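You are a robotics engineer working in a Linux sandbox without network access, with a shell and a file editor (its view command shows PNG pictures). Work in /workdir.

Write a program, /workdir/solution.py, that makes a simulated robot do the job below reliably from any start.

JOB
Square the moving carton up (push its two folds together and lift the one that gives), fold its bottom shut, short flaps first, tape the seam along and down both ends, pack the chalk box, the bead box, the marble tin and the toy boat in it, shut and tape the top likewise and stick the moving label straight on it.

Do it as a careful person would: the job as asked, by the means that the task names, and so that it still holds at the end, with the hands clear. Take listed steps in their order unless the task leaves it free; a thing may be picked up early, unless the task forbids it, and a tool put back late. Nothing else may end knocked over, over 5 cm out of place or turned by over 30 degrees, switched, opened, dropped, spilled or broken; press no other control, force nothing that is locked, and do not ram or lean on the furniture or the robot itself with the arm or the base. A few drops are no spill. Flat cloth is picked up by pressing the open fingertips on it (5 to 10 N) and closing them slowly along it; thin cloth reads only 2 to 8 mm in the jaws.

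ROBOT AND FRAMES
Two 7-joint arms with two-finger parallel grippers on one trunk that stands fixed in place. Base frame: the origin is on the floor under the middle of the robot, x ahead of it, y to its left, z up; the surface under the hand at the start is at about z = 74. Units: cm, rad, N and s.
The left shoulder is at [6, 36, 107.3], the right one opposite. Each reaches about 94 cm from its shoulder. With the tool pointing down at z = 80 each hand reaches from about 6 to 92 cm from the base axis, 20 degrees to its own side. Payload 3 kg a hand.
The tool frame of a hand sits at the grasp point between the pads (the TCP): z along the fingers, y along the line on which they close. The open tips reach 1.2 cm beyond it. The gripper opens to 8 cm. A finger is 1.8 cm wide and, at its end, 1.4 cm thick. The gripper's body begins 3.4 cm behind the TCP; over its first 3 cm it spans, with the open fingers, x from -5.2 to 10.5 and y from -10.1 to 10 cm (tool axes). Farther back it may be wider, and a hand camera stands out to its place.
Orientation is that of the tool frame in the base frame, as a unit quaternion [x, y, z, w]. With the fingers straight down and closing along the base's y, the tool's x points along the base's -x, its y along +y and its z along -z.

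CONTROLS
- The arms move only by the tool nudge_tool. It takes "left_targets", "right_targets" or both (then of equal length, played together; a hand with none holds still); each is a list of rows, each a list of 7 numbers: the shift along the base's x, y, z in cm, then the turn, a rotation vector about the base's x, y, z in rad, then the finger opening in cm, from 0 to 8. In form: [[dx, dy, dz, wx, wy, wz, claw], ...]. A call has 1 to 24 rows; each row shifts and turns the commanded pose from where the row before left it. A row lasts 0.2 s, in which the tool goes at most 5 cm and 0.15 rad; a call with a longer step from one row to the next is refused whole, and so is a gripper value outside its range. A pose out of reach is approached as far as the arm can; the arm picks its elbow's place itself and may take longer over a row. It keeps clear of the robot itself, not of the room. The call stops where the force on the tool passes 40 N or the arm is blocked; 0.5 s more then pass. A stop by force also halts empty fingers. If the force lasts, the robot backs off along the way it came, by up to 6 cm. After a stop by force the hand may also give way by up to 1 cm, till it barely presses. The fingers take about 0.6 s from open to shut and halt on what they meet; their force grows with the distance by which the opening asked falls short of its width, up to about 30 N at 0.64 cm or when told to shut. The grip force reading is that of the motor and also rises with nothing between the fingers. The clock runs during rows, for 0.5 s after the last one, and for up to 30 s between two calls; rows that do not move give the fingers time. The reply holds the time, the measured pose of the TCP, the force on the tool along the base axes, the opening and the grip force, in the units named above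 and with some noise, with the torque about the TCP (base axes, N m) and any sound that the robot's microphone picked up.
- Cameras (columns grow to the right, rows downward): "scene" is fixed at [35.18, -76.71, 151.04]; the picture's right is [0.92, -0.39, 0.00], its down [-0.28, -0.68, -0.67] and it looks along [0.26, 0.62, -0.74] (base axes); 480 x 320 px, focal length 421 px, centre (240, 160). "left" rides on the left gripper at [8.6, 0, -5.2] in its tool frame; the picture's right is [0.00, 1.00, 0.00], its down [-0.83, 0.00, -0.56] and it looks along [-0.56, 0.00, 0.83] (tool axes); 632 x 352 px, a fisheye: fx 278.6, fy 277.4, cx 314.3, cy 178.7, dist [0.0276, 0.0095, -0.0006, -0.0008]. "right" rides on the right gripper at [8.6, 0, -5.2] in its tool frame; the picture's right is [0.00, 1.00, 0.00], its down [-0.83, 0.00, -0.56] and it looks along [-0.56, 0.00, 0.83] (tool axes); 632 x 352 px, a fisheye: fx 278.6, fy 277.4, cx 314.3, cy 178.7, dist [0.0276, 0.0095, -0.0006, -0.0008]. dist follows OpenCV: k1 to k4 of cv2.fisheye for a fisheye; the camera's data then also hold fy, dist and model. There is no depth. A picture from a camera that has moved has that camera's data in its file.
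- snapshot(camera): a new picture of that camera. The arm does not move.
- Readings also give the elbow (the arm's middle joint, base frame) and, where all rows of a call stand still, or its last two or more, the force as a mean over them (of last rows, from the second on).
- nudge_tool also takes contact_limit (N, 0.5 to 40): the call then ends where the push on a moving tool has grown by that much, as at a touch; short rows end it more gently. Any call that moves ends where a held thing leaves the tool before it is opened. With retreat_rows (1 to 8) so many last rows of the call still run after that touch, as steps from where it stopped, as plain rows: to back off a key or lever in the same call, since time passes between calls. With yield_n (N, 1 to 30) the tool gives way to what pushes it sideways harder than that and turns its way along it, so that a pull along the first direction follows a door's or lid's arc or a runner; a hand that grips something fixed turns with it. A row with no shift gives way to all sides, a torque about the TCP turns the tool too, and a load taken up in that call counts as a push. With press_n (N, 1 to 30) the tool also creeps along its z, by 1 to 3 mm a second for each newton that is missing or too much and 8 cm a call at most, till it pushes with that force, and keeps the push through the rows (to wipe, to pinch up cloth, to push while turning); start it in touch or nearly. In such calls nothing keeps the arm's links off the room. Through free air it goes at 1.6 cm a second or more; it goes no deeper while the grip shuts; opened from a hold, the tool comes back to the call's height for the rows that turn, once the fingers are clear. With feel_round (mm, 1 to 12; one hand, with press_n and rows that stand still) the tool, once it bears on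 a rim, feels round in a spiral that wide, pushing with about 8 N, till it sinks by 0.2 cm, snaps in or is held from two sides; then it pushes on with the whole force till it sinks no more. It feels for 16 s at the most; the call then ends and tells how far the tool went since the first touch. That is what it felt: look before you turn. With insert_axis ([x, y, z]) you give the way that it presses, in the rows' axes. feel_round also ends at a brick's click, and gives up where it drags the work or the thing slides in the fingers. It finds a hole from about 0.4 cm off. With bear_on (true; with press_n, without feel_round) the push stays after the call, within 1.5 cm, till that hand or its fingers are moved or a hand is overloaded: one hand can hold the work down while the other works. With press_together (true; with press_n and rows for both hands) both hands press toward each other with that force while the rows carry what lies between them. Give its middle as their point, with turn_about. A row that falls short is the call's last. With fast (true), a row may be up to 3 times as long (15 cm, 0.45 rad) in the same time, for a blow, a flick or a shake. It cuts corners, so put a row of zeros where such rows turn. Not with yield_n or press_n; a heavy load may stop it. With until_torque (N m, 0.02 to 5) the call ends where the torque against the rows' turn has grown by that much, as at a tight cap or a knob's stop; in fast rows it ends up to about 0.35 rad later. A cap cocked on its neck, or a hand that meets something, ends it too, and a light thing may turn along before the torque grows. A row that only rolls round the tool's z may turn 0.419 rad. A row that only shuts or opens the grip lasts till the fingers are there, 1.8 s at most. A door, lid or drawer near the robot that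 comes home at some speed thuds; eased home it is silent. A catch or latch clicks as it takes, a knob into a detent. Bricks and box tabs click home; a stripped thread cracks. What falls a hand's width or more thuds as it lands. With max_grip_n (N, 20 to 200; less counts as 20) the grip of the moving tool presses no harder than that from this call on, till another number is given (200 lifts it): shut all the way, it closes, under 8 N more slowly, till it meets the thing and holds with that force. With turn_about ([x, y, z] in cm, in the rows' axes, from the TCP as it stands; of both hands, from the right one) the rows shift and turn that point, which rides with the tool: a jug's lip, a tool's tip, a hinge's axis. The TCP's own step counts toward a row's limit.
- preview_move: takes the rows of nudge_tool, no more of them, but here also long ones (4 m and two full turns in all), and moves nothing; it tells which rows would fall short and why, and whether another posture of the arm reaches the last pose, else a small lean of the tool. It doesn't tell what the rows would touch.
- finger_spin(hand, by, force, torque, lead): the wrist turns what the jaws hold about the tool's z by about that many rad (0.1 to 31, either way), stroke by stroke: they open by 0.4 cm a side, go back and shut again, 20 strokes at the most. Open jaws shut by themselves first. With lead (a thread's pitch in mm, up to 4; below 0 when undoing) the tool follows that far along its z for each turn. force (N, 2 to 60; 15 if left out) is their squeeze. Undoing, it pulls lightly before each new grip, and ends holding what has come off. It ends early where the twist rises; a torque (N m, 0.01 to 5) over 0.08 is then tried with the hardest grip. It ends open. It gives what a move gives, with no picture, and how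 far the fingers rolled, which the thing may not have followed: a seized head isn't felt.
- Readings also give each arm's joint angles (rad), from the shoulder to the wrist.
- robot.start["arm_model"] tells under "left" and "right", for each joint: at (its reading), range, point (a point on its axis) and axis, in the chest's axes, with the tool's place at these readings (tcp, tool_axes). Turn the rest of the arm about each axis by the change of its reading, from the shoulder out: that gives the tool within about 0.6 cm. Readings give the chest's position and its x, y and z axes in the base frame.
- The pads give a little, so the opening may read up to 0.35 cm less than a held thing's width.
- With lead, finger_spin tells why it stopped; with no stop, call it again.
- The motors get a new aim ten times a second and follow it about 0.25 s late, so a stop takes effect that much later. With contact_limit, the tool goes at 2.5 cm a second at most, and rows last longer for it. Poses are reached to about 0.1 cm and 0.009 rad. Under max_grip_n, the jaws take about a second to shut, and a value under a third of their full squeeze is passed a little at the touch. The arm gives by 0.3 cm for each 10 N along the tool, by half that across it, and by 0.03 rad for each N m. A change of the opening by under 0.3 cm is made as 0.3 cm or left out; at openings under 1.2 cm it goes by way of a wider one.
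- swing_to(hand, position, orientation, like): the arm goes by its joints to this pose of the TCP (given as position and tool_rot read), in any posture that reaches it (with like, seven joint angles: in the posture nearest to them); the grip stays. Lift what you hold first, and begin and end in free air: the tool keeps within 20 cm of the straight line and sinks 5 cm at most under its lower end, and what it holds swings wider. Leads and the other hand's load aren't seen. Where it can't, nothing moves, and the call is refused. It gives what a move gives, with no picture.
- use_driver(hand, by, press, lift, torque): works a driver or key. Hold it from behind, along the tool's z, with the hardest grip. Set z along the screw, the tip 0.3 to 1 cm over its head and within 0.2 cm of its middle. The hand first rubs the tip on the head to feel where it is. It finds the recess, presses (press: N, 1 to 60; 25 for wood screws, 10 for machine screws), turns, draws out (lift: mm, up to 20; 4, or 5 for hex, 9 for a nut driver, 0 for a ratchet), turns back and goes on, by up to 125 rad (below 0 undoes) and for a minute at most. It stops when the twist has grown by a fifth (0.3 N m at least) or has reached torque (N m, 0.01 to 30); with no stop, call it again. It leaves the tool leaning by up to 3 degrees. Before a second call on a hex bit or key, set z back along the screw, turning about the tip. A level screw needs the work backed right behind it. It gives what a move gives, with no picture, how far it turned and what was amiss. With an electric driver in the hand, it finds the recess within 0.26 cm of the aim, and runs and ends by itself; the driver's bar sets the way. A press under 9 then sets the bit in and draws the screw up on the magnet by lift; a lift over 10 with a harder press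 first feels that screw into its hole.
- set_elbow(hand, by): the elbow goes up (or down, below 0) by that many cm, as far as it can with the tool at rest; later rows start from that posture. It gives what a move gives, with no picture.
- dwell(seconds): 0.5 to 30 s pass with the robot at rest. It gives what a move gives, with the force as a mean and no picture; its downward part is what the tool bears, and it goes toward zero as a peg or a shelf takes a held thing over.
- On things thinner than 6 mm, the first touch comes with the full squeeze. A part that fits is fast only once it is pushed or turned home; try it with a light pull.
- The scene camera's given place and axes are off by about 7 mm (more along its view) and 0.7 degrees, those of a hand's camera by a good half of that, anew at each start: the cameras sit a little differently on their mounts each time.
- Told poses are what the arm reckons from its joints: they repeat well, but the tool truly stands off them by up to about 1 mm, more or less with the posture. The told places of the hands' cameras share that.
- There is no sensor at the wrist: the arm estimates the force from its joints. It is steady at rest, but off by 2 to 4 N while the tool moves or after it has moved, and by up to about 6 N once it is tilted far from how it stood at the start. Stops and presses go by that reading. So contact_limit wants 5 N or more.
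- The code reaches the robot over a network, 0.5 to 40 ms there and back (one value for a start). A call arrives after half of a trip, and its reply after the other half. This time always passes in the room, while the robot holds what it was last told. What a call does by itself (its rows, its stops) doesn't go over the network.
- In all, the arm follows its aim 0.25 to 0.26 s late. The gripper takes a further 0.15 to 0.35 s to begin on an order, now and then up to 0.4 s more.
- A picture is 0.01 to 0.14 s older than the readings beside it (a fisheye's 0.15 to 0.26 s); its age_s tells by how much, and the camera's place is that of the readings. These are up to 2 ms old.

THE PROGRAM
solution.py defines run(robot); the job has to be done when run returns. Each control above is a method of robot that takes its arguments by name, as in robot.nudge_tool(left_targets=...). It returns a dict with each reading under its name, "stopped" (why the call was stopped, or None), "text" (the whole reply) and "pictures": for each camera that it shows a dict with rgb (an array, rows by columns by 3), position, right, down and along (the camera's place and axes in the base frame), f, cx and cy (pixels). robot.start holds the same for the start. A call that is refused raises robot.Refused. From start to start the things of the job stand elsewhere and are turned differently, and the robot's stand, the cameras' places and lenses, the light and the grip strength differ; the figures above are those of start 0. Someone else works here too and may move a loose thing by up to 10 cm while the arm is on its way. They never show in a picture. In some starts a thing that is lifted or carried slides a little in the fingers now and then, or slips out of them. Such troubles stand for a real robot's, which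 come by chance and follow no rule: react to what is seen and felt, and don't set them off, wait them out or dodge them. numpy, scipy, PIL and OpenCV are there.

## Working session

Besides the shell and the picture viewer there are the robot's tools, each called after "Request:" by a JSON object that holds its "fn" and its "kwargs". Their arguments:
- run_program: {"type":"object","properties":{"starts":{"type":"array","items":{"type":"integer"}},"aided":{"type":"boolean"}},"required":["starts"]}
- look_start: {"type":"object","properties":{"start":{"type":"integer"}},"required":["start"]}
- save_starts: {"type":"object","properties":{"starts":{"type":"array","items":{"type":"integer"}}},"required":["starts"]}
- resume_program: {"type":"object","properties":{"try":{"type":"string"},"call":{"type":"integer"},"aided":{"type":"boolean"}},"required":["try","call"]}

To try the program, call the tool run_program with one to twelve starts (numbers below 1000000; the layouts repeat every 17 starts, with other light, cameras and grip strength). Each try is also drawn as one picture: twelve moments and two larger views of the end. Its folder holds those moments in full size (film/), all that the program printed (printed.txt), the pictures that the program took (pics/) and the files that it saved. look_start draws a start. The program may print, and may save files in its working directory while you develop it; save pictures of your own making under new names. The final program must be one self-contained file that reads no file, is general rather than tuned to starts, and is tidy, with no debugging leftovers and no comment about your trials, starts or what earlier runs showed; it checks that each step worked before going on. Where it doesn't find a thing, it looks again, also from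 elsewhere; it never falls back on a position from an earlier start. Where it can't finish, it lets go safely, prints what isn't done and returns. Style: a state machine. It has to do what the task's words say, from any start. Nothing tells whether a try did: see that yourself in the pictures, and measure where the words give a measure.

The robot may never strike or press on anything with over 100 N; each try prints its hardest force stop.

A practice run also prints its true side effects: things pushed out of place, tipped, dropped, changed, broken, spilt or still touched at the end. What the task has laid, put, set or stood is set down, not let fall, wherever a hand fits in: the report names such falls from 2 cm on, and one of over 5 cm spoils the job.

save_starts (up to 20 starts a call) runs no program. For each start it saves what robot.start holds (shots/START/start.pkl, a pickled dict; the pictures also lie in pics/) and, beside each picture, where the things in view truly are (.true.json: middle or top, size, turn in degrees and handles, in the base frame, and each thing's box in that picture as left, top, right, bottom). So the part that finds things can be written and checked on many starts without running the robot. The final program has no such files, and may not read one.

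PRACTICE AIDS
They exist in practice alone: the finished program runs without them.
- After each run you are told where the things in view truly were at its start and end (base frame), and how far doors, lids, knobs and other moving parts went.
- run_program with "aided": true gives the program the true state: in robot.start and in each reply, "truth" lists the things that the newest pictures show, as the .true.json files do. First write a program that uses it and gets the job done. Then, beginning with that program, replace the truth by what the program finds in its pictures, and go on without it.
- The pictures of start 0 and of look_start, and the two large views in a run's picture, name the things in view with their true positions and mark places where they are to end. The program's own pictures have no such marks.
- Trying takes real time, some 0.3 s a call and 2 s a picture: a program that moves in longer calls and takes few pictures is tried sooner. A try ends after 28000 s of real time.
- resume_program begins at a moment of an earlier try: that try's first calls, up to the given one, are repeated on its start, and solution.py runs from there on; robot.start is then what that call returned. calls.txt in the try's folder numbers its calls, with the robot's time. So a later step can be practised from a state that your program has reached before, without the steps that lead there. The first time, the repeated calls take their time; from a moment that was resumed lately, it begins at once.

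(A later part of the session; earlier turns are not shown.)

View /workdir/tmp/m.png

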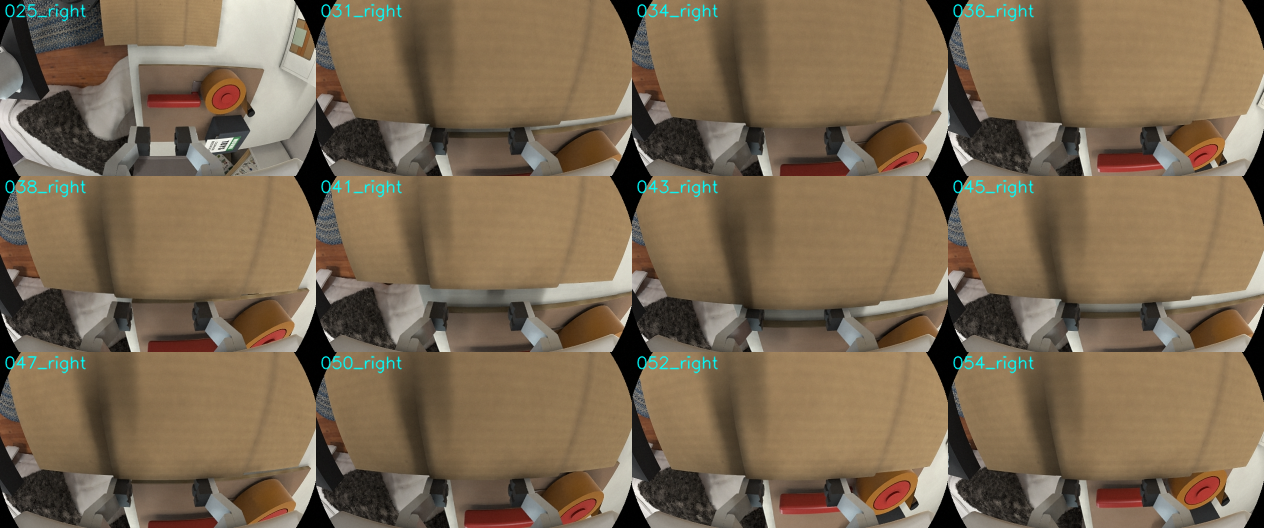

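```bash
cd /workdir && wc -l src/*.py dev/*.py && cat src/a_geom.py src/b_kin.py src/c_arms.py
```

```text
   125 src/a_geom.py
   124 src/b_kin.py
   152 src/c_arms.py
   305 src/d_view.py
   147 src/e_eyes.py
   474 src/p_job.py
    63 src/z_dev.py
    29 dev/aided.py
   261 dev/base.py
    30 dev/clear.py
    17 dev/e1.py
    26 dev/e2.py
     6 dev/ed.py
    19 dev/g.py
    20 dev/lay.py
    54 dev/lib.py
    18 dev/main.py
    10 dev/mk.py
    19 dev/mont.py
    11 dev/r3.py
    38 dev/r4.py
    13 dev/r5.py
     3 dev/r6.py
    27 dev/reach1.py
    10 dev/reach2.py
    12 dev/t1.py
    55 dev/tools.py
    33 dev/x_fold.py
    39 dev/x_open.py
     7 dev/x_peek.py
  2147 total
"""Squares up a moving carton, tapes its bottom, packs four toys, tapes its top and labels it.

Lengths are in cm and angles in degrees, joint angles in rad. A pose is a pair (position, rotation matrix).
"""
from collections import namedtuple
from functools import partial

import cv2
import numpy as np
from scipy.optimize import least_squares
from scipy.sparse import coo_matrix
from scipy.sparse.csgraph import dijkstra
from scipy.spatial import cKDTree
from scipy.spatial.transform import Rotation

LEFT, RIGHT = "left", "right"
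HANDS = (LEFT, RIGHT)
SIDE, OTHER = {LEFT: 1, RIGHT: -1}, {LEFT: RIGHT, RIGHT: LEFT}
X, Y, UP = np.eye(3)
TABLE = 74.0
WALL, FLAP, CARD = 10.1, 7.6, 0.35      # the carton is 22 by 15 inside
RIM = {True: 17.7, False: 10.35}        # height of its upper creases, bottom up or not
PINCH = 8.0                             # where a long flap is held, from its middle
BOARD = 1.1
FINGER_ROOM = 3.0


class Trouble(Exception):
    """A step did not work."""


# ---------------------------------------------------------------- geometry

def vec(*values):
    return np.array(values, float)


def unit(v):
    return np.asarray(v, float) / np.linalg.norm(v)


def sin(degrees):
    return np.sin(np.radians(degrees))


def cos(degrees):
    return np.cos(np.radians(degrees))


def heading(degrees):
    return vec(cos(degrees), sin(degrees), 0)


def bearing(v):
    return np.degrees(np.arctan2(v[1], v[0]))


def wrap(degrees, period=360):
    return (degrees + period / 2) % period - period / 2


def turn(axis, degrees):
    return Rotation.from_rotvec(unit(axis) * np.radians(degrees)).as_matrix()


def tool(fingers, camera):
    """Orientation of a hand whose fingers point one way and whose camera stands out the other way."""
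    z = unit(fingers)
    x = unit(camera - z * np.dot(camera, z))
    return np.column_stack([x, np.cross(z, x), z])


def leaning(camera, degrees=0.0):
    """Fingers down, camera toward a level direction, the wrist leaning toward the camera's side."""
    return tool(-UP * cos(degrees) - camera * sin(degrees), camera)


class Place:
    """A level frame: a along its heading, b to the left of that, z above the table."""

    def __init__(self, x, y, yaw):
        self.x, self.y, self.yaw = float(x), float(y), float(yaw)
        self.values = self.x, self.y, self.yaw
        self.a, self.b = heading(yaw), heading(yaw + 90)

    def __call__(self, a=0.0, b=0.0, z=0.0):
        return vec(self.x, self.y, TABLE + z) + a * self.a + b * self.b

    def local(self, point):
        d = point - self()
        return np.stack([d @ self.a, d @ self.b, d[..., 2]], -1)

    def pose(self, z=0.0):
        return self(0, 0, z), turn(UP, self.yaw)

    def moved(self, a=0.0, b=0.0, yaw=0.0):
        return Place(*self(a, b)[:2], self.yaw + yaw)

    def facing(self, yaw, period=180):
        """The same place with the one of its equivalent headings that is nearest to yaw."""
        return Place(self.x, self.y, yaw + wrap(self.yaw - yaw, period))


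def compose(outer, inner):
    return outer[0] + outer[1] @ inner[0], outer[1] @ inner[1]


def inverse(pose):
    return -pose[1].T @ pose[0], pose[1].T


def between(first, second, share):
    swing = Rotation.from_matrix(second[1] @ first[1].T).as_rotvec()
    return first[0] + (second[0] - first[0]) * share, Rotation.from_rotvec(swing * share).as_matrix() @ first[1]


def dense(poses, step, angle):
    out = [poses[0][:2]]
    for first, second in zip(poses, poses[1:]):
        swing = Rotation.from_matrix(second[1] @ first[1].T).magnitude()
        n = max(1, int(np.ceil(max(np.linalg.norm(second[0] - first[0]) / step, swing / angle))))
        out += [between(first, second, i / n) for i in range(1, n + 1)]
    return out


# ---------------------------------------------------------------- arm kinematics (the left arm mirrors the right)

JOINT_LOW = vec(-2.86, -1.73, -2.86, 0.1, -2.86, -0.58, -3.65)
JOINT_HIGH = vec(2.86, 1.73, 2.86, 3.04, 2.86, 3.12, 2.08)
SHOULDER = vec(6, -36, 107.3)
UPPER_ARM, FOREARM, WRIST = vec(8.25, 0, 31.6), vec(-8.25, 0, 38.4), vec(-8.8, 0, 20.7)
MIRROR = {LEFT: vec(1, -1, 1), RIGHT: vec(1, 1, 1)}
HAND_POINTS = np.array([[0, 0, 1.2], [0, 10, -3.4], [0, -10, -3.4], [11, 0, -5], [0, 0, -14]])


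def mirrored(hand, pose):
    m = MIRROR[hand]
    return pose[0] * m, pose[1] * np.outer(m, m)


def about_z(q):
    c, s, o = np.cos(q), np.sin(q), np.zeros_like(q)
    return np.moveaxis(np.array([[c, -s, o], [s, c, o], [o, o, o + 1]]), (0, 1), (-2, -1))


def about_y(q):
    c, s, o = np.cos(q), np.sin(q), np.zeros_like(q)
    return np.moveaxis(np.array([[c, o, s], [o, o + 1, o], [-s, o, c]]), (0, 1), (-2, -1))


def forward(q):
    """Tool position and orientation, elbow, wrist and link orientations of the right arm."""
    links = [about_z(q[..., 0])]
    for i, about in enumerate((about_y, about_z, about_y, about_z, about_y, about_z), 1):
        links.append(links[-1] @ about(q[..., i]))
    elbow = SHOULDER + links[2] @ UPPER_ARM
    wrist = elbow + links[3] @ FOREARM
    return wrist + links[5] @ WRIST, links[6], elbow, wrist, links


def postures(hand, pose, samples=160):
    """The postures that reach a pose with the second joint positive, over the range of the last joint."""
    p, axes = mirrored(hand, pose)
    q7 = np.linspace(JOINT_LOW[6], JOINT_HIGH[6], samples)
    link6 = axes @ about_z(-q7)
    wrist = p - SHOULDER - link6 @ WRIST
    upper, fore = np.linalg.norm(UPPER_ARM), np.linalg.norm(FOREARM)
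    found = []
    with np.errstate(invalid="ignore", divide="ignore"):
        q4 = 0.467 + np.arccos(((wrist ** 2).sum(1) - upper ** 2 - fore ** 2) / (2 * upper * fore))
        in4, in6 = about_y(-q4) @ UPPER_ARM + FOREARM, np.einsum("nji,nj->ni", link6, wrist)
        roll = np.arcsin(-in6[:, 1] / in4[:, 0])
        for q5 in (roll, (2 * np.pi - roll) % (2 * np.pi) - np.pi):
            q6 = np.arctan2(in4[:, 0] * np.cos(q5), in4[:, 2]) - np.arctan2(in6[:, 0], in6[:, 2])
            q6 = (q6 + 2) % (2 * np.pi) - 2
            m = link6 @ about_y(-q6) @ about_z(-q5) @ about_y(-q4)
            found.append(np.stack([np.arctan2(m[:, 1, 2], m[:, 0, 2]), np.arccos(m[:, 2, 2]),
                                   np.arctan2(m[:, 2, 1], -m[:, 2, 0]), q4, q5, q6, q7], 1))
        q = np.concatenate(found)
        return q[((q > JOINT_LOW) & (q < JOINT_HIGH)).all(1)]


def ease(q):
    """How far a posture is from the joints' ends, the table, the other arm's base and an upright upper arm."""
    _, _, elbow, wrist, _ = forward(q)
    other_base = np.linalg.norm(wrist[..., :2] - vec(6, 36), axis=-1)
    return np.minimum.reduce([np.minimum(q - JOINT_LOW, JOINT_HIGH - q).min(-1), (elbow[..., 2] - 96) / 30,
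                              (wrist[..., 2] - 83) / 20, (other_base - 18) / 20, (-14 - elbow[..., 1]) / 30,
                              q[..., 1] - 0.1])


def follow(hand, q, poses):
    """The least ease on the way, and the last posture, of arms that follow poses with the least joint motion."""
    worst = ease(q)
    for pose in dense(poses, 3, 0.12):
        p, axes = mirrored(hand, pose)
        for last in (False, False, True):
            tcp, now, elbow, wrist, links = forward(q)
            error = np.c_[(p - tcp) / 30, Rotation.from_matrix(axes @ now.transpose(0, 2, 1)).as_rotvec()]
            if last:
                worst = np.minimum(worst, ease(q) - 20 * np.linalg.norm(error, axis=1))
                break
            axis = np.stack([link[..., 1 if i % 2 else 2] for i, link in enumerate(links)], 1)
            origin = np.stack([elbow * 0 + SHOULDER] * 3 + [elbow, wrist, wrist, tcp], 1)
            jt = np.concatenate([np.cross(axis, tcp[:, None] - origin) / 30, axis], 2)
            q = q + (jt @ np.linalg.solve(jt.transpose(0, 2, 1) @ jt + 1e-4 * np.eye(6), error[..., None]))[..., 0]
    return worst, q


def body_points(hand, q, load=None):
    tcp, axes, elbow, wrist, _ = forward(q)
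    points = (HAND_POINTS if load is None else np.r_[HAND_POINTS, load]) * MIRROR[hand]
    points = tcp[..., None, :] + np.einsum("...ij,nj->...ni", axes, points)
    return np.concatenate([points, np.stack([elbow, (elbow + wrist) / 2, wrist], -2)], -2) * MIRROR[hand]


def stops(first, last):
    """Postures on the straight way between two, so close that the tool neither swings wide nor sags between them."""
    tcp = forward(np.linspace(first, last, 11))[0]
    wide = np.linalg.norm(tcp - np.linspace(tcp[0], tcp[-1], 11), axis=1).max()
    if wide < 14 and tcp[:, 2].min() > min(tcp[0, 2], tcp[-1, 2]) - 3 and np.abs(last - first).max() < 2.5:
        return [last]
    return stops(first, (first + last) / 2) + stops((first + last) / 2, last)


def joint_path(hand, poses, link=0.3):
    """One posture for each of closely spaced poses, where the elbow and wrist may shift freely on the way."""
    found = [postures(hand, pose, 240) for pose in poses]
    if not all(len(q) for q in found):
        return None
    stage = np.concatenate([np.full(len(q), i) for i, q in enumerate(found)])
    q = np.concatenate(found)
    room = ease(q)
    pairs = cKDTree(np.c_[q, stage * link * 0.6]).query_pairs(link * 1.2, output_type="ndarray")
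    pairs = pairs[(np.abs(np.diff(stage[pairs], axis=1))[:, 0] <= 1) & (room[pairs].min(1) > 0.03)]
    cost = (np.linalg.norm(q[pairs[:, 0]] - q[pairs[:, 1]], axis=1) + 0.02) * (1 + (0.3 / room[pairs].min(1)) ** 2)
    total, before, _ = dijkstra(coo_matrix((cost, pairs.T), (len(q),) * 2), False, np.flatnonzero(stage == 0),
                                return_predecessors=True, min_only=True)
    ends = np.flatnonzero(stage == len(poses) - 1)
    node = ends[np.argmin(total[ends])]
    if not np.isfinite(total[node]):
        return None
    path = {}
    while node >= 0:
        path[stage[node]] = q[node]
        node = before[node]
    return [path[i] for i in range(len(poses))]


# ---------------------------------------------------------------- moving the arms

class Arms:
    """Keeps the commanded poses and the newest readings, and turns lists of poses into rows."""

    def __init__(self, robot):
        self.robot = robot
        self.readings = dict(robot.start)
        self.heard = ""
        self.aim = {hand: self.pose(hand) for hand in HANDS}
        self.claw = {hand: float(np.clip(self.opening(hand), 0, 8)) for hand in HANDS}

    def call(self, name, **arguments):
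        reply = getattr(self.robot, name)(**arguments)
        self.readings.update(reply)
        self.heard += " " + str(reply.get("heard") or "")
        return reply

    def pose(self, hand):
        return (np.array(self.readings[hand + "_position"], float),
                Rotation.from_quat(self.readings[hand + "_tool_rot"]).as_matrix())

    def force(self, hand):
        return np.array(self.readings[hand + "_force"], float)

    def opening(self, hand):
        return float(self.readings[hand + "_opening"])

    def joints(self, hand):
        return np.array(self.readings[hand + "_joint angles"], float)

    def shifted(self, hand, shift):
        return self.aim[hand][0] + shift, self.aim[hand][1]

    def rows(self, ways, step, angle):
        """Rows for ways, each a list of (position, orientation[, opening]); their n-th poses are reached together."""
        out = {hand: [] for hand in ways}
        at = {hand: (*self.aim[hand], self.claw[hand]) for hand in ways}
        for i in range(max(map(len, ways.values()))):
            goal = {hand: (*way[i], at[hand][2])[:3] if i < len(way) else at[hand] for hand, way in ways.items()}
            legs = {hand: np.r_[goal[hand][0] - at[hand][0],
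                                Rotation.from_matrix(goal[hand][1] @ at[hand][1].T).as_rotvec()] for hand in ways}
            n = max(1, *(int(np.ceil(max(np.linalg.norm(leg[:3]) / step, np.linalg.norm(leg[3:]) / angle) - 1e-6))
                         for leg in legs.values()))
            for hand, leg in legs.items():
                out[hand] += [[*map(float, leg / n), float(goal[hand][2])]] * n
            at = goal
        return out

    def move(self, ways, step=4.8, angle=0.145, hold=0, strict=True, **options):
        """Plays the ways. Returns whether they ran to their end; if strict, anything else is trouble."""
        rows = self.rows(ways, step, angle)
        rows = {hand: r + [[0.0] * 6 + r[-1][6:]] * hold for hand, r in rows.items()}
        for first in range(0, len(next(iter(rows.values()))), 24):
            part = {hand: r[first:first + 24] for hand, r in rows.items()}
            reply = self.call("nudge_tool", **{hand + "_targets": r for hand, r in part.items()}, **options)
            short = bool(reply["stopped"]) or "out of reach" in reply["text"]
            for hand, r in part.items():
                self.claw[hand] = r[-1][6]
                p, axes = self.aim[hand]
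                for row in r:
                    p, axes = p + row[:3], Rotation.from_rotvec(row[3:6]).as_matrix() @ axes
                self.aim[hand] = self.pose(hand) if short or "press_n" in options else (p, axes)
            if short:
                if strict:
                    raise Trouble("a move ended early (%s)" % (reply["stopped"] or "out of reach"))
                return False
        return True

    def shift(self, shifts, **options):
        return self.move({hand: [self.shifted(hand, d)] for hand, d in shifts.items()}, **options)

    def grip(self, openings, **options):
        return self.move({hand: [(*self.aim[hand], c)] for hand, c in openings.items()}, **options)

    def swing(self, hand, pose, like):
        """Goes to a pose by the joints. Returns False if the arm finds no way there."""
        try:
            reply = self.call("swing_to", hand=hand, position=list(map(float, pose[0])), like=list(map(float, like)),
                              orientation=list(map(float, Rotation.from_matrix(pose[1]).as_quat())))
        except self.robot.Refused:
            return False
        self.aim[hand] = self.pose(hand)
        if reply["stopped"]:
            raise Trouble("the %s arm was stopped on its way" % hand)
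        return True

    def route(self, hand, goal, floor, load=None):
        """Swings to a posture, by way of another one where that keeps the arm over the floor and off the other."""
        other = body_points(OTHER[hand], self.joints(OTHER[hand]))
        for attempt in range(6):
            now = self.joints(hand)
            spread = np.random.default_rng(attempt).normal(size=(400, 7)) * np.linspace(0.1 * attempt, 1.2, 400)[:, None]
            via = np.clip((now + goal) / 2 + spread, JOINT_LOW + 0.1, JOINT_HIGH - 0.1)
            share = np.linspace(0, 1, 12)[:, None, None]
            points = body_points(hand, np.concatenate([now + share * (via - now), via + share * (goal - via)]), load)
            apart = np.linalg.norm(points[..., None, :] - other, axis=-1).min(-1)
            room = np.stack([points[..., 2] - floor, apart - 16 - attempt,
                             np.hypot(points[..., 0], points[..., 1]) - 22 - 2 * attempt], -1)
            lack = np.maximum(0, np.minimum(0, np.minimum(room[0], room[-1])) - room).max((0, 2, 3))
            travel = np.linalg.norm(np.diff(points[:, :, 0], axis=0), axis=-1).sum(0)
            best = np.argmin(lack + np.linalg.norm(via - now, axis=1) + np.linalg.norm(goal - via, axis=1) + 0.03 * travel)
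            way = stops(now, via[best]) + stops(via[best], goal) if best > 20 or attempt else stops(now, goal)
            if all(self.swing(hand, mirrored(hand, forward(q)[:2]), q) for q in way):
                return
            eased = np.clip(self.joints(hand), JOINT_LOW + 0.3, JOINT_HIGH - 0.3)
            self.move({hand: [(self.aim[hand][0] + UP, mirrored(hand, forward(eased)[:2])[1])]}, strict=False)
        raise Trouble("the %s arm finds no way" % hand)

    def enter(self, plans, floor=98.0, load=None):
        """Takes each hand through free air to the first of its poses, in a posture that can follow the others."""
        goals = {}
        for hand, poses in plans.items():
            now, choices = self.joints(hand), postures(hand, poses[0])
            if not len(choices):
                raise Trouble("a place is out of the %s arm's reach" % hand)
            room = follow(hand, choices, poses)[0]
            if follow(hand, now[None], [self.aim[hand], *poses])[0][0] < min(0.15, room.max() - 0.05):
                goals[hand] = choices[np.argmax(np.minimum(room, 0.4) - 0.03 * np.abs(choices - now).sum(1))]
        for hand in plans if goals else ():
            if hand in goals:
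                self.route(hand, goals[hand], floor, load)
            else:
                self.move({hand: plans[hand][:1]})
        if not goals:
            self.move({hand: poses[:1] for hand, poses in plans.items()})

    def glide(self, hand, poses, last):
        """Swings through poses while the posture changes evenly into the one given for the last of them."""
        first = self.joints(hand)
        for i, pose in enumerate(poses, 1):
            choices = postures(hand, pose, 400)
            apart = np.linalg.norm(choices - first - (last - first) * i / len(poses), axis=1)
            if not self.swing(hand, pose, choices[np.argmin(apart)]):
                self.move({hand: [pose]}, step=2, angle=0.08)

    def feel(self, hand, direction, force, most):
        """Goes on in short steps till the hand presses with a force. Returns how far it went."""
        free = [self.force(hand)]
        for gone in np.arange(0.25, most + 0.01, 0.25):
            self.shift({hand: 0.25 * direction}, hold=2)
            push = (np.median(free, 0) - self.force(hand)) @ direction
            if push > force:
                return gone
            if push < force / 2:
                free.append(self.force(hand))
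        raise Trouble("the %s hand felt nothing where it should" % hand)

    def picture(self, camera):
        return self.call("snapshot", camera=camera)["pictures"][camera]
```

```bash
cd /workdir && cat src/p_job.py
```

```text
# ---------------------------------------------------------------- the job

def touching(point, axes, edge, opening=0.0):
    """The pose that brings a point of the hand, given in the tool's axes, to a place."""
    return point - axes @ edge, axes, opening


def folding(crease, outward, angle, reach, lean=0.0):
    """Shut fingers against the outside of a flap that is folded inward by an angle from upright."""
    along, face = UP * cos(angle) - outward * sin(angle), outward * cos(angle) + UP * sin(angle)
    if angle + lean < 0:
        return touching(crease + 7.4 * along + CARD * face, leaning(outward, lean), vec(-0.9, 0, reach - 6.2))
    return touching(crease + reach * along + CARD * face, leaning(outward, lean),
                    vec(-0.9 if angle + lean < 90 else 0.9, 0, 1.2))


def spreading(crease, outward, angle, reach, lean):
    """Shut fingers against the inside of a flap that is bent outward by an angle from upright."""
    return touching(crease + reach * (UP * cos(angle) + outward * sin(angle)), leaning(outward, lean),
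                    vec(0.9 if angle - lean < 90 else -0.9, 0, 1.2))


def raised(pose, shift):
    return (pose[0] + shift, *pose[1:])


def together(stages):
    return {hand: [stage[hand] for stage in stages] for hand in HANDS}


def steps(first, last, size):
    return np.linspace(first, last, int(abs(last - first) / size) + 2)


class Job:
    """Each state is a method that does one step, checks it and returns the name of the next state."""

    def __init__(self, robot):
        self.arms = Arms(robot)
        self.eyes = Eyes(self.arms)
        self.bottom_up, self.gun, self.toys = True, None, list(TOYS)

    @property
    def rim(self):
        """Height of the creases that are uppermost."""
        return RIM[self.bottom_up]

    def rest(self, hand):
        side = SIDE[hand] * Y
        return vec(self.work.x - 8, self.work.y, 112) + 30 * side, leaning(side)

    def over_box(self, hand):
        end = SIDE[hand] * self.box.a
        return self.box(0, 0, RIM[True] + 14) + 13 * end, leaning(end), 0

    def see_box(self, hands, flaps):
        """Finds the carton anew; returns the angles of its upper flaps."""
        self.arms.enter({hand: [self.over_box(hand)] for hand in hands})
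        self.box, self.shear, flaps = self.eyes.box(hands, self.box, self.bottom_up, 90, flaps)
        return flaps

    @staticmethod
    def over_flat(place, height, spread=11):
        """Both hands on a line through the flat carton's middle, the fingertips at a height."""
        return {hand: (place(-SIDE[hand] * spread, 0, height + 1.2), leaning(-place.a), 2) for hand in HANDS}

    def survey(self):
        arms = self.arms
        arms.enter({hand: [(vec(48, 22 * SIDE[hand], 116), leaning(-X, -12))] for hand in HANDS})
        flat = self.eyes.survey()
        arms.enter({hand: [self.over_flat(Place(flat.x - 3, flat.y, -90), 30, 17)[hand]] for hand in HANDS})
        self.flat, self.front, self.lane = self.eyes.calibrate()
        return "place_flat"

    def place_flat(self):
        """Slides the flat carton to where a finger fits beside each fold; it may have to push the toys' board aside."""
        arms, flat, (low, high) = self.arms, self.flat, self.lane
        goal = Place(self.front + 5, low + 18.5 + np.clip((high - low - 37) / 2, FINGER_ROOM, 5), -90)
        swing, way = np.clip(wrap(goal.yaw - flat.yaw), -90, 90), [flat]
        if abs(swing) > 8:
            turning = Place(goal.x, max(goal.y, low + 23), flat.yaw)
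            way += [turning.moved(yaw=angle) for angle in steps(0, swing, 8)]
        if high - goal.y - 18.5 < FINGER_ROOM + 0.5:
            way += [goal, goal.moved(a=-FINGER_ROOM - 0.8)]
        line = [place.moved(yaw=swing - np.clip(swing, -40, 40)) for place in way + [goal]]
        way = together([self.over_flat(place, 0.65) for place in line])
        arms.enter({hand: [raised(way[hand][0], 14 * UP), *way[hand]] for hand in HANDS})
        arms.move(together([self.over_flat(line[0], 2)]))
        arms.move(together([self.over_flat(line[0], 0.65)]), step=0.3)
        arms.move({hand: way[hand][1:] for hand in HANDS}, step=2, angle=0.1, hold=1)
        arms.move(together([self.over_flat(line[-1], 10), self.over_flat(goal, 24, 19)]))
        self.flat, self.lane = self.eyes.flat(goal)
        x, y = max(self.front + 8, 58), max(self.lane[0] + 17.5, min(-4, self.lane[1] - 25))
        self.work = Place(x, y, bearing(vec(x, y, 0) - SHOULDER) + 95 - (x - 55) * 0.15)
        return "open_up"

    def open_up(self):
        """Pushes the two folds together, so that the right one rises, and takes it on till the walls are past square.

        The left hand has to lean away from the rising wall; the carton slides right so that it stays off the toys.
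        """
        arms, start = self.arms, self.flat.moved(a=-18.5)
        aside, ahead = max(0, 13.5 - (self.lane[1] - start.y)), max(0, 54 - start.x)
        body = np.array([[-4.3, 0, -5.2], [-4.3, 0, -8.7]])

        def poses(angle, squeeze, lower=0.0, share=0.0):
            at = start.moved(aside * share * np.interp(angle, [30, 55], [0, 1]), ahead * share - 1.3)
            lean = np.clip(angle - 46, 0, 28)
            axes, height = leaning(-at.a, lean), np.interp(angle, [10, 25], [0.25, 0.55]) + 2.3 * sin(lean)
            corners = at.local(at(0, 0, height - CARD) + body @ axes.T)
            fold = CARD * sin(angle) + max(0, *(corners[:, 0] - corners[:, 2] * cos(angle) / sin(angle)))
            right = fold + 22 + 15 * cos(angle) + CARD * sin(angle) + lower * max(0, -cos(angle))
            return (touching(at(squeeze, 0, height), axes, vec(-0.9, 0, 1.2), 5),
                    touching(at(right - squeeze, 0, 0.28 + 15 * sin(angle) - lower), turn(at.b, 5) @ leaning(-at.a),
                             vec(0.9, 0, 1.2), 5))

        def play(stages, **options):
            arms.move(dict(zip(HANDS, zip(*(poses(*stage) for stage in stages)))), **options)

        beside = poses(2, -0.65)
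        arms.move({hand: [raised(pose, z * UP) for z in (9, 3, 1.5)] for hand, pose in zip(HANDS, beside)})
        play([(2, -0.65), (2, 0)], step=0.3)
        play([(2, 1.1), (5, 1.1)], step=0.13)
        if min(-SIDE[hand] * arms.force(hand) @ start.a for hand in HANDS) < 10:
            raise Trouble("a finger missed its fold")
        play([(10, 0.8), (15, 0.55), (25, 0.35), (35, 0.2), (42, 0.1), (35, 0), (25, 0), (14, -0.3), (12, -0.8),
              (12, -0.8, 1.8), (14, 0, 1.8), (20, 0.2, 1.8), (30, 0.2, 1.8)], step=0.8)
        play([(angle, 0.15, 1.8, np.interp(angle, [30, 50], [0, 1])) for angle in range(35, 76, 5)], step=1.0)
        play([(angle, 0.2, 2.4, 1) for angle in (80, 85, 90, 95, 100, 104)], step=0.6, hold=6)
        play([(angle, 0, 2.4, 1) for angle in range(100, 49, -10)] + [(44, -0.3, 2.4, 1)], step=1.5)
        fold = start.moved(a=0.8 * aside, b=ahead)
        arms.move({LEFT: [raised(arms.aim[LEFT], 12 * UP), (fold(-8, 0, 32), leaning(Y, -10))],
                   RIGHT: [raised(arms.aim[RIGHT], 12 * UP), self.rest(RIGHT)]})
        self.tube, self.shear = self.eyes.tube(fold)
        return "stand_up"

    def stand_up(self):
        """Takes the upper bottom flap and sets the carton on its top flaps."""
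        arms, tube, work, shear = self.arms, self.tube, self.work, self.shear
        crease = tube(11 + 15 * cos(shear) - PINCH, -WALL / 2, CARD * 1.5 + 15 * sin(shear))
        end = work(PINCH - 7.5 * cos(shear), -7.675 * sin(shear), self.rim - 0.1)
        swing = wrap(work.yaw + 180 - tube.yaw)

        def holding(point, pitch, yaw=0.0, back=0.0, opening=0):
            tilt = turn(UP, yaw) @ turn(tube.a, -pitch)
            return point - (5.8 + back) * tilt @ tube.b, tilt @ turn(UP, -12) @ tool(tube.b, -tube.a), opening

        reach = [holding(crease + 12 * UP, 10, 0, 5, 5), holding(crease, 10, 0, 5, 5), holding(crease, 10, 0, 0, 5)]
        lift = [holding(crease + 4 * UP, 20), holding(0.7 * crease + 0.3 * end + 9 * UP, 40),
                holding(end + 6 * UP, 70, swing / 3), holding(end + 3 * UP, 92, swing)]
        arms.enter({LEFT: reach + lift})
        arms.move({LEFT: reach[1:]}, step=3)
        arms.grip({LEFT: 0})
        arms.move({LEFT: lift}, step=3, angle=0.12)
        arms.move({LEFT: [holding(end + 0.15 * UP, 90, swing)]}, step=1)
        return "square"

    def square(self):
        """Holds both long flaps, shears the walls past square and back, and bends these flaps outward."""
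        arms, work, hold = self.arms, self.work, {RIGHT: PINCH}

        def pinching(hand, box, shear, bend=0.0, opening=0):
            side = SIDE[hand]
            crease = box(side * (hold[hand] - 7.5 * cos(shear)), -side * 7.675 * sin(shear), self.rim - 0.1)
            tilt = turn(box.a, side * bend)
            return crease + 5.8 * tilt @ UP, tilt @ leaning(side * box.a, 12), opening

        def both(stages):
            return {hand: [pinching(hand, work, *stage) for stage in stages] for hand in HANDS}

        above = raised(pinching(RIGHT, work, self.shear, 0, 5), 12 * UP - 6 * work.a)
        arms.enter({RIGHT: [above, pinching(RIGHT, work, 70), pinching(RIGHT, work, 90, 55)]})
        box, shear, _ = self.eyes.box([RIGHT], work, True, self.shear + 5, (0, 0, 0, 0))
        hold[LEFT] = box.local(arms.pose(LEFT)[0])[0] + 7.5 * cos(shear)
        take = pinching(RIGHT, box, shear, 0, 5)
        arms.move({RIGHT: [raised(take, 6 * UP - 1.2 * box.a), take]}, step=3)
        arms.grip({RIGHT: 0})
        arms.move(both([(s,) for s in [*steps(shear, 136, 8), 136, 136, *steps(136, 90, 8)]]), step=2)
        arms.move(both([(90, bend) for bend in (15, 30, 45, 55, 55, 40, 25)]))
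        arms.grip({hand: 5 for hand in HANDS})
        arms.move({hand: [raised(arms.aim[hand], -5 * arms.aim[hand][1][:, 2]),
                          (work(SIDE[hand] * 14, 0, self.rim + 16), leaning(SIDE[hand] * work.a), 0)] for hand in HANDS})
        self.box, self.shear, _ = self.eyes.box(HANDS, work, True, 88, (-25, 0, -25, 0))
        return "fold_short"

    def fold_short(self):
        arms, box = self.arms, self.box
        outward = {LEFT: box.a, RIGHT: -box.a}

        def at(hand, angle):
            return folding(box(0, 0, self.rim - 0.1) + 11 * outward[hand], outward[hand], angle,
                           np.interp(angle, [0, 60, 100, 130], [6, 5, 4, 3.2]))

        first = 0 if self.bottom_up else -60
        arms.move({hand: [raised(at(hand, first), 2 * outward[hand] + z * UP) for z in (6, 0)] for hand in HANDS})
        arms.move({hand: [at(hand, angle) for angle in [*steps(first, 130, 9), 130, *steps(130, 70, 15)]]
                   for hand in HANDS}, step=1.5)
        arms.move({hand: [raised(arms.aim[hand], 10 * UP + 5 * outward[hand])] for hand in HANDS})
        spread = -25 if self.bottom_up else -63
        self.box, self.shear, _ = self.eyes.box(HANDS, box, self.bottom_up, 90, (spread, 57, spread, 57))
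        return "fold_long"

    def straddling(self, height, aside=0.0):
        """The left hand's pose with a finger on each long flap."""
        box = self.box
        return touching(box(8, aside, self.rim + CARD + height), leaning(box.a, 25), vec(0.9, 0, 1.2), 8)

    def fold_long(self):
        """The right hand holds the short flaps till the first long flap covers them; the left ends up holding all."""
        arms, box = self.arms, self.box
        outward, along = {LEFT: -box.b, RIGHT: box.b}, {LEFT: 0, RIGHT: -6.5}
        first = -28 if self.bottom_up else -60

        def at(hand, angle):
            return folding(box(along[hand], 0, self.rim) + 7.5 * outward[hand], outward[hand], angle,
                           np.interp(angle, [0, 60, 100], [6, 4.5, 4]), np.interp(angle, [0, 60], [0, 28]))

        def beside(hand, height):
            return raised(at(hand, first), 2 * outward[hand] + height * UP)

        def holding(height):
            return box(0, 4.3, self.rim + 1.2 + height), leaning(box.b), 8

        arms.enter({LEFT: [beside(LEFT, 12), at(LEFT, 0), at(LEFT, 92)], RIGHT: [holding(14), at(RIGHT, 92)]})
        arms.move({LEFT: [beside(LEFT, 0)], RIGHT: [holding(4)]})
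        arms.move({RIGHT: [holding(-0.5)]}, step=1.2)
        arms.move({LEFT: [at(LEFT, angle) for angle in steps(first, 65, 9)]}, step=1.2)
        arms.move({RIGHT: [holding(3), holding(11), beside(RIGHT, 8), beside(RIGHT, 0)]}, step=3)
        arms.move({LEFT: [at(LEFT, angle) for angle in steps(65, 94, 9)]}, step=1.2)
        arms.move({RIGHT: [at(RIGHT, angle) for angle in steps(first, 94, 9)]}, step=1.2, hold=2)
        arms.move({LEFT: [raised(arms.aim[LEFT], 4 * UP + 2 * outward[LEFT]),
                          raised(arms.aim[LEFT], 13 * UP + 4 * outward[LEFT] + 8 * box.a)]}, step=2.5)
        arms.enter({LEFT: [self.straddling(13, -1.5), self.straddling(0)]}, TABLE + self.rim + 9)
        arms.move({LEFT: [self.straddling(7.5, -1.5)]})
        arms.move({LEFT: [self.straddling(3, -1.5), self.straddling(1)]}, step=1)
        arms.move({LEFT: [self.straddling(-0.4)]}, step=0.3)
        arms.move({RIGHT: [raised(arms.aim[RIGHT], 3 * UP), raised(arms.aim[RIGHT], 12 * UP - 6 * box.a)]})
        self.see_box([RIGHT], (90, 90, 90, 90))
        return "take_gun"

    def take_gun(self):
        arms, brown = self.arms, self.eyes.boards["brown"]
        guess = self.gun or Place(brown.x - 5, brown.y + 5, 0)
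        above = compose(guess.pose(GUN_HEIGHT + 24), GUN_GRIP)
        arms.enter({RIGHT: [(*above, 7), raised(above, -24 * UP)]})
        gun, posture = self.eyes.gun(self.eyes.look([RIGHT]), guess), arms.joints(RIGHT)
        self.gun = self.gun or gun
        grip = compose(gun.pose(GUN_HEIGHT), GUN_GRIP)
        arms.move({RIGHT: [(*raised(grip, -8 * grip[1][:, 2]), 7), raised(grip, -3 * grip[1][:, 2])]})
        arms.move({RIGHT: [grip]}, step=1.5)
        arms.grip({RIGHT: 0}, hold=3)
        self.eyes.gun_in_hand()
        arms.move({RIGHT: [raised(grip, z * UP) for z in (1, 4)]}, step=3)
        arms.glide(RIGHT, [raised(grip, z * UP) for z in (13, 24)], posture)
        self.held = self.eyes.gun_in_hand()
        return "tape"

    def rolling(self, a, z, tilt):
        """The right hand's pose with the roller over the seam at a height, the gun's handle tilted forward."""
        box = self.box
        axes = turn(box.b, tilt) @ np.column_stack([-UP, -box.a, box.b])
        return compose((box(a, 0, self.rim + CARD + z) - axes @ ROLLER, axes), inverse(self.held))

    def tape(self):
        """One strip up the first end, along the seam and down the other end, while the left hand holds the carton."""
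        arms, box, top, at = self.arms, self.box, self.rim + CARD, self.rolling

        def pressing(b, height):
            return touching(box(6, b, top + height), leaning(-box.b, 28), vec(0.9, 0, 1.2), 6)

        start = [at(-17, 7, -53), at(-17, -5.2, -53), at(-13.5, -5.2, -53)]
        up = [(-5.2, -53), (-2.5, -64), (0, -75), (1.2, -75), (2, -75)]
        over = [at(-12 + k, 2, -75 + 80 * k) for k in np.linspace(0, 1, 7)]
        along = [(-11, 5), (-6, 7), (-1, 10), (5, 15), (11, 22)]
        round_edge = [at(12, 1.2, 30), at(13, 1, 45), at(13.3, -0.3, 77)]
        lead = dense([*start, *(at(-12.3, *p) for p in up), *over], 2.5, 0.1)
        path = joint_path(RIGHT, lead + dense([*(at(a, 1, t) for a, t in along), *round_edge, at(12.3, -5.5, 77),
                                               at(12.4, -5.5, 30)], 2.5, 0.1))
        if path is None:
            raise Trouble("the right arm cannot follow the seam")
        arms.route(RIGHT, path[0], top + TABLE + 4 if self.bottom_up else 92, GUN_POINTS)
        self.held = self.eyes.gun_in_hand()
        arms.move({RIGHT: [at(-17, -5.2, -53), at(-13.5, -5.2, -53)]}, step=3, hold=3)
        a = -13.5 + arms.feel(RIGHT, box.a, 5, 2.5)
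        arms.move({RIGHT: [at(a, *p) for p in up]}, step=0.6, angle=0.08)
        arms.glide(RIGHT, over[1:], path[len(lead) - 1])
        z = 2 - arms.feel(RIGHT, -UP, 6, 2)
        arms.move({RIGHT: [at(a, z, tilt) for a, tilt in along[1:3]]}, step=1, angle=0.08)
        arms.move({LEFT: [self.straddling(4), raised(self.straddling(4), 4 * box.a - 5 * box.b), pressing(-11, 3)]})
        arms.move({RIGHT: [at(a, z, tilt) for a, tilt in along[3:]]}, step=1, angle=0.08)
        arms.move({RIGHT: round_edge}, step=2, angle=0.08)
        arms.move({LEFT: [pressing(-6.7, 2), pressing(-6.7, 1)]})
        arms.move({LEFT: [pressing(-6.7, -0.6)]}, step=0.3, hold=2)
        a = 13.3 - arms.feel(RIGHT, -box.a, 4, 2.5)
        arms.move({RIGHT: [at(a, -5.5, 77)]}, step=0.6)
        arms.move({RIGHT: [at(a + 0.4, -5.5, tilt) for tilt in (60, 45, 35, 28, 28)]}, step=2, angle=0.08, strict=False)
        arms.move({RIGHT: [at(a + 3, -5.5, 28), at(20, -4, 28)]}, step=1.5)
        arms.move({LEFT: [pressing(-8, 4), raised(pressing(-20, 10), 14 * box.a)], RIGHT: [at(20, -4, 28), at(20, 8, 28)]})
        self.held = self.eyes.gun_in_hand()
        return "return_gun"

    def return_gun(self):
        arms = self.arms
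        arms.move({RIGHT: [self.rolling(0, 9, 10)]})

        def above(height):
            return compose(self.gun.pose(GUN_HEIGHT + height), inverse(self.held))

        arms.enter({RIGHT: [above(22), above(0)]}, TABLE + self.rim + 4, GUN_POINTS)
        self.held, posture = self.eyes.gun_in_hand(), arms.joints(RIGHT)
        arms.move({RIGHT: [above(2)]}, step=3)
        arms.move({RIGHT: [above(0.05)]}, step=0.4)
        arms.grip({RIGHT: 7})
        arms.move({RIGHT: [raised(above(0), -6 * above(0)[1][:, 2])]})
        arms.glide(RIGHT, [above(15), above(24)], posture)
        self.eyes.gun(self.eyes.look([RIGHT]), self.gun)
        return "turn_over" if self.bottom_up else "take_label"

    def turn_over(self):
        """Presses both end walls between the open fingertips, and rolls the carton over in the air."""
        arms = self.arms
        self.see_box([LEFT], (90, 90, 90, 90))
        box, aloft, work = self.box, Place(self.work.x + 6, self.work.y, 90), self.work

        def pressing(place, height, roll, squeeze, lift=0.0):
            rolled, pitch = turn(UP, place.yaw) @ turn(X, roll), np.interp(roll, [30, 150], [44, -45])
            corner = 0.9 * np.sign(pitch)
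            return {hand: touching(place(0, 0, height + lift) + rolled @ vec(side * (11 + CARD - squeeze), 0, corner),
                                   rolled @ tool(vec(-side * cos(pitch), 0, -sin(pitch)), -UP), vec(-corner, 0, 1.2), 8)
                    for hand, side in SIDE.items()}

        def carrying(squeeze):
            return together([pressing(box, 10.6, 0, squeeze, 5), *(pressing(aloft, 21, roll, squeeze)
                                                                   for roll in range(0, 181, 10)),
                             pressing(work, 7.4, 180, squeeze, 5), pressing(work, 7.4, 180, squeeze, 1)])

        near = together([pressing(box, 10.6, 0, -6, 16), pressing(box, 10.6, 0, -3, 3), pressing(box, 10.6, 0, -0.8)])
        arms.enter({hand: near[hand] + carrying(0)[hand] for hand in HANDS})
        arms.move({hand: near[hand][1:] for hand in HANDS}, hold=2)
        free = arms.force(LEFT) - arms.force(RIGHT)
        for squeeze in (0.35, 0.5, 0.65, 0.8):
            arms.move(together([pressing(box, 10.6, 0, squeeze)]), step=0.15, hold=2)
            if (arms.force(LEFT) - arms.force(RIGHT) - free) @ box.a / 2 > 11:
                break
        else:
            raise Trouble("the carton is not between the hands")
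        arms.move(carrying(squeeze), step=2, angle=0.1)
        arms.move(together([pressing(work, 7.4, 180, squeeze), pressing(work, 7.4, 180, -0.5)]), step=0.2)
        arms.move(together([pressing(work, 7.4, 180, -3, 3), pressing(work, 7.4, 180, -6, 20)]))
        self.box, self.bottom_up = work, False
        self.see_box(HANDS, (0, 0, 0, 0))
        return "spread"

    def spread(self):
        """Bends the top flaps outward, so that the hand fits in. Opposite flaps go together, which keeps it still."""
        arms, box = self.arms, self.box
        for half, outward in ((7.5, -box.b), (11, box.a)):
            def at(angle, height=0.0):
                return {hand: spreading(box(0, 0, self.rim + height) + side * half * outward, side * outward, angle,
                                        np.interp(angle, [0, 90, 130], [5.6, 5, 4.2]), np.interp(angle, [0, 90], [22, 10]))
                        for hand, side in SIDE.items()}

            way = together([at(-18, 9), at(-18), *map(at, steps(-18, 125, 9)), at(125), at(90), at(55), at(40, 9)])
            arms.enter(way)
            arms.move({hand: way[hand][1:2] for hand in HANDS}, step=3)
            arms.move({hand: way[hand][2:-3] for hand in HANDS}, step=1.3)
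            arms.move({hand: way[hand][-3:] for hand in HANDS}, step=2.5)
        self.see_box(HANDS, (-63, -63, -63, -63))
        return "take_toy"

    def in_slot(self, toy, height=0.0):
        a, b, z, roll, lean = toy.slot
        return self.box(a, b, z + height), turn(self.box.b, -roll) @ leaning(-self.box.b, -lean)

    def take_toy(self):
        arms, toy, yellow = self.arms, self.toys[0], self.eyes.boards["yellow"]
        arms.enter({RIGHT: [(self.box(-27, 0, 27), leaning(-self.box.a, 12))],
                    LEFT: [(yellow(0, 0, 32) - 2 * Y, leaning(Y, -26), 8)]})
        place = self.eyes.toy(toy, yellow, 27)
        if place is None:
            raise Trouble("the %s is not in view" % toy.name)

        def over(height):
            camera = place.facing(45, 180 if toy.size[0] > toy.size[1] else 1).a
            return (place(0, 0, self.eyes.floor(place) + toy.grip + height), leaning(camera, -toy.slot[4]),
                    min(8, toy.size[1] + 2))

        arms.enter({LEFT: [over(12), over(0), over(19), self.in_slot(toy, 17), self.in_slot(toy)]}, 88)
        place = self.eyes.toy(toy, place, 13)
        if place is None:
            raise Trouble("the %s is not in view" % toy.name)
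        arms.move({LEFT: [over(6), over(2)]}, step=3)
        arms.move({LEFT: [over(0)]}, step=1)
        arms.grip({LEFT: 0}, hold=2)
        arms.move({LEFT: [over(2)[:2], over(19)[:2]]}, step=3)
        if abs(arms.opening(LEFT) + 0.15 - toy.size[1]) > 0.5:
            raise Trouble("the %s is not in the hand" % toy.name)
        return "pack_toy"

    def pack_toy(self):
        arms, toy = self.arms, self.toys[0]
        arms.enter({LEFT: [self.in_slot(toy, 17), self.in_slot(toy)]}, 90)
        self.box, self.shear, _ = self.eyes.box(HANDS, self.box, False, 90, (-63, -63, -63, -63))
        arms.move({LEFT: [self.in_slot(toy, 12), self.in_slot(toy, 5.5)]}, step=2.5)
        arms.move({LEFT: [self.in_slot(toy, 2)]}, step=0.5)
        arms.move({LEFT: [self.in_slot(toy)]}, step=0.15, strict=False, contact_limit=6)
        arms.grip({LEFT: toy.size[1] + 0.7}, hold=2)
        arms.move({LEFT: [self.in_slot(toy, 4), self.in_slot(toy, 17)]}, step=2)
        self.eyes.look([LEFT])
        self.toys.pop(0)
        return "take_toy" if self.toys else "look_box"

    def look_box(self):
        self.see_box(HANDS, (-63, -63, -63, -63))
        return "fold_short"

    def nipping(self, place, a, z, pitch, opening=0.0):
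        """The right hand's pose with one finger over and one under the label, their tips at a place."""
        return (*compose((place(a, 0, z), turn(UP, place.yaw) @ turn(Y, pitch)), inverse(self.held)), opening)

    def take_label(self):
        """Nips the end that stands out from the feeder, and peels the label off."""
        arms, brown, self.held = self.arms, self.eyes.boards["brown"], inverse(LABEL_GRIP)
        guess = Place(brown.x + 7, brown.y - 8, 0)
        arms.enter({RIGHT: [(guess(-8, 0, FEEDER + 9), leaning(X, -35), 4)]})
        label, agreement = self.eyes.label(self.eyes.look([RIGHT]), guess, FEEDER)
        if agreement < 0.6:
            raise Trouble("the label does not lie on its feeder")
        near = [self.nipping(label, NIP - back, FEEDER + z, 46, 4) for back, z in ((7, 7), (4, 0.8), (0, 0.8))]
        peel = [self.nipping(label, NIP + 0.45 * s, FEEDER + 0.8 + 0.83 * s, 46 + s) for s in (2, 6, 11, 16)]
        arms.enter({RIGHT: near + peel}, TABLE + FEEDER + 4)
        arms.move({RIGHT: near[1:]}, step=1.5, hold=1)
        arms.grip({RIGHT: 0}, hold=2)
        arms.move({RIGHT: peel}, step=0.6)
        return "stick_label"

    def dabbing(self, spot, a, height, lean=0.0, opening=3.6):
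        return touching(spot(a, 0, self.rim + CARD + height), leaning(spot.a, lean), vec(0.9 * (lean > 0), 0, 1.2), opening)

    def stick_label(self):
        """Lays the free end on a long flap; the left hand holds it there while the right one slides out."""
        arms, top = self.arms, self.rim + CARD
        arms.move({RIGHT: [raised(arms.aim[RIGHT], 6 * UP)]})
        self.see_box([LEFT], (90, 90, 90, 90))
        spot = self.box.moved(b=3.4)

        def laying(slope, height=0.0, back=0.0, opening=0):
            length = np.interp(slope, [10, 50], [9.45, 9.55])
            return self.nipping(spot, 5.7 - length * cos(slope) - back, top + length * sin(slope) + height,
                                np.interp(slope, [10, 50], [47, 41]), opening)

        arms.enter({LEFT: [self.dabbing(spot, 12, 11, 20), self.dabbing(spot, 4, 0, 33)],
                    RIGHT: [laying(50, 9), laying(50), laying(11), laying(11, 8, 8)]}, TABLE + top + 14)
        arms.move({RIGHT: [laying(50, 3)]}, step=3, hold=3)
        self.held = self.eyes.label_in_hand()
        arms.move({RIGHT: [laying(50, 1.5), *map(laying, steps(50, 12, 8))]}, step=0.6)
        arms.move({LEFT: [self.dabbing(spot, 6, 3, 33), self.dabbing(spot, 4, 1, 33)]}, step=2)
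        arms.move({LEFT: [self.dabbing(spot, 4, -0.3, 33)]}, step=0.25, hold=2)
        arms.grip({RIGHT: 1.3}, hold=2)
        arms.move({RIGHT: [laying(12, 0, 3.5, 1.3), laying(12, 2, 5.5, 1.3)]}, step=0.4)
        arms.move({RIGHT: [laying(12, 14, 12, 1.3)], LEFT: [self.dabbing(spot, 4, 3, 33)]}, step=2)
        return "press_label"

    def press_label(self):
        arms, spot = self.arms, self.box.moved(b=3.4)
        arms.move({LEFT: [self.dabbing(spot, 4.7, 2)]})
        for a in np.linspace(4.7, -4.7, 7):
            arms.move({LEFT: [self.dabbing(spot, a, height) for height in (1, 0.6, 0.3, 0, -0.3, -0.3, -0.3, -0.3, 1)]})
        arms.move({LEFT: [self.dabbing(spot, -4, 8)]})
        self.see_box(HANDS, (90, 90, 90, 90))
        self.eyes.label(self.eyes.look([LEFT]), spot, self.rim + CARD)
        return None
```

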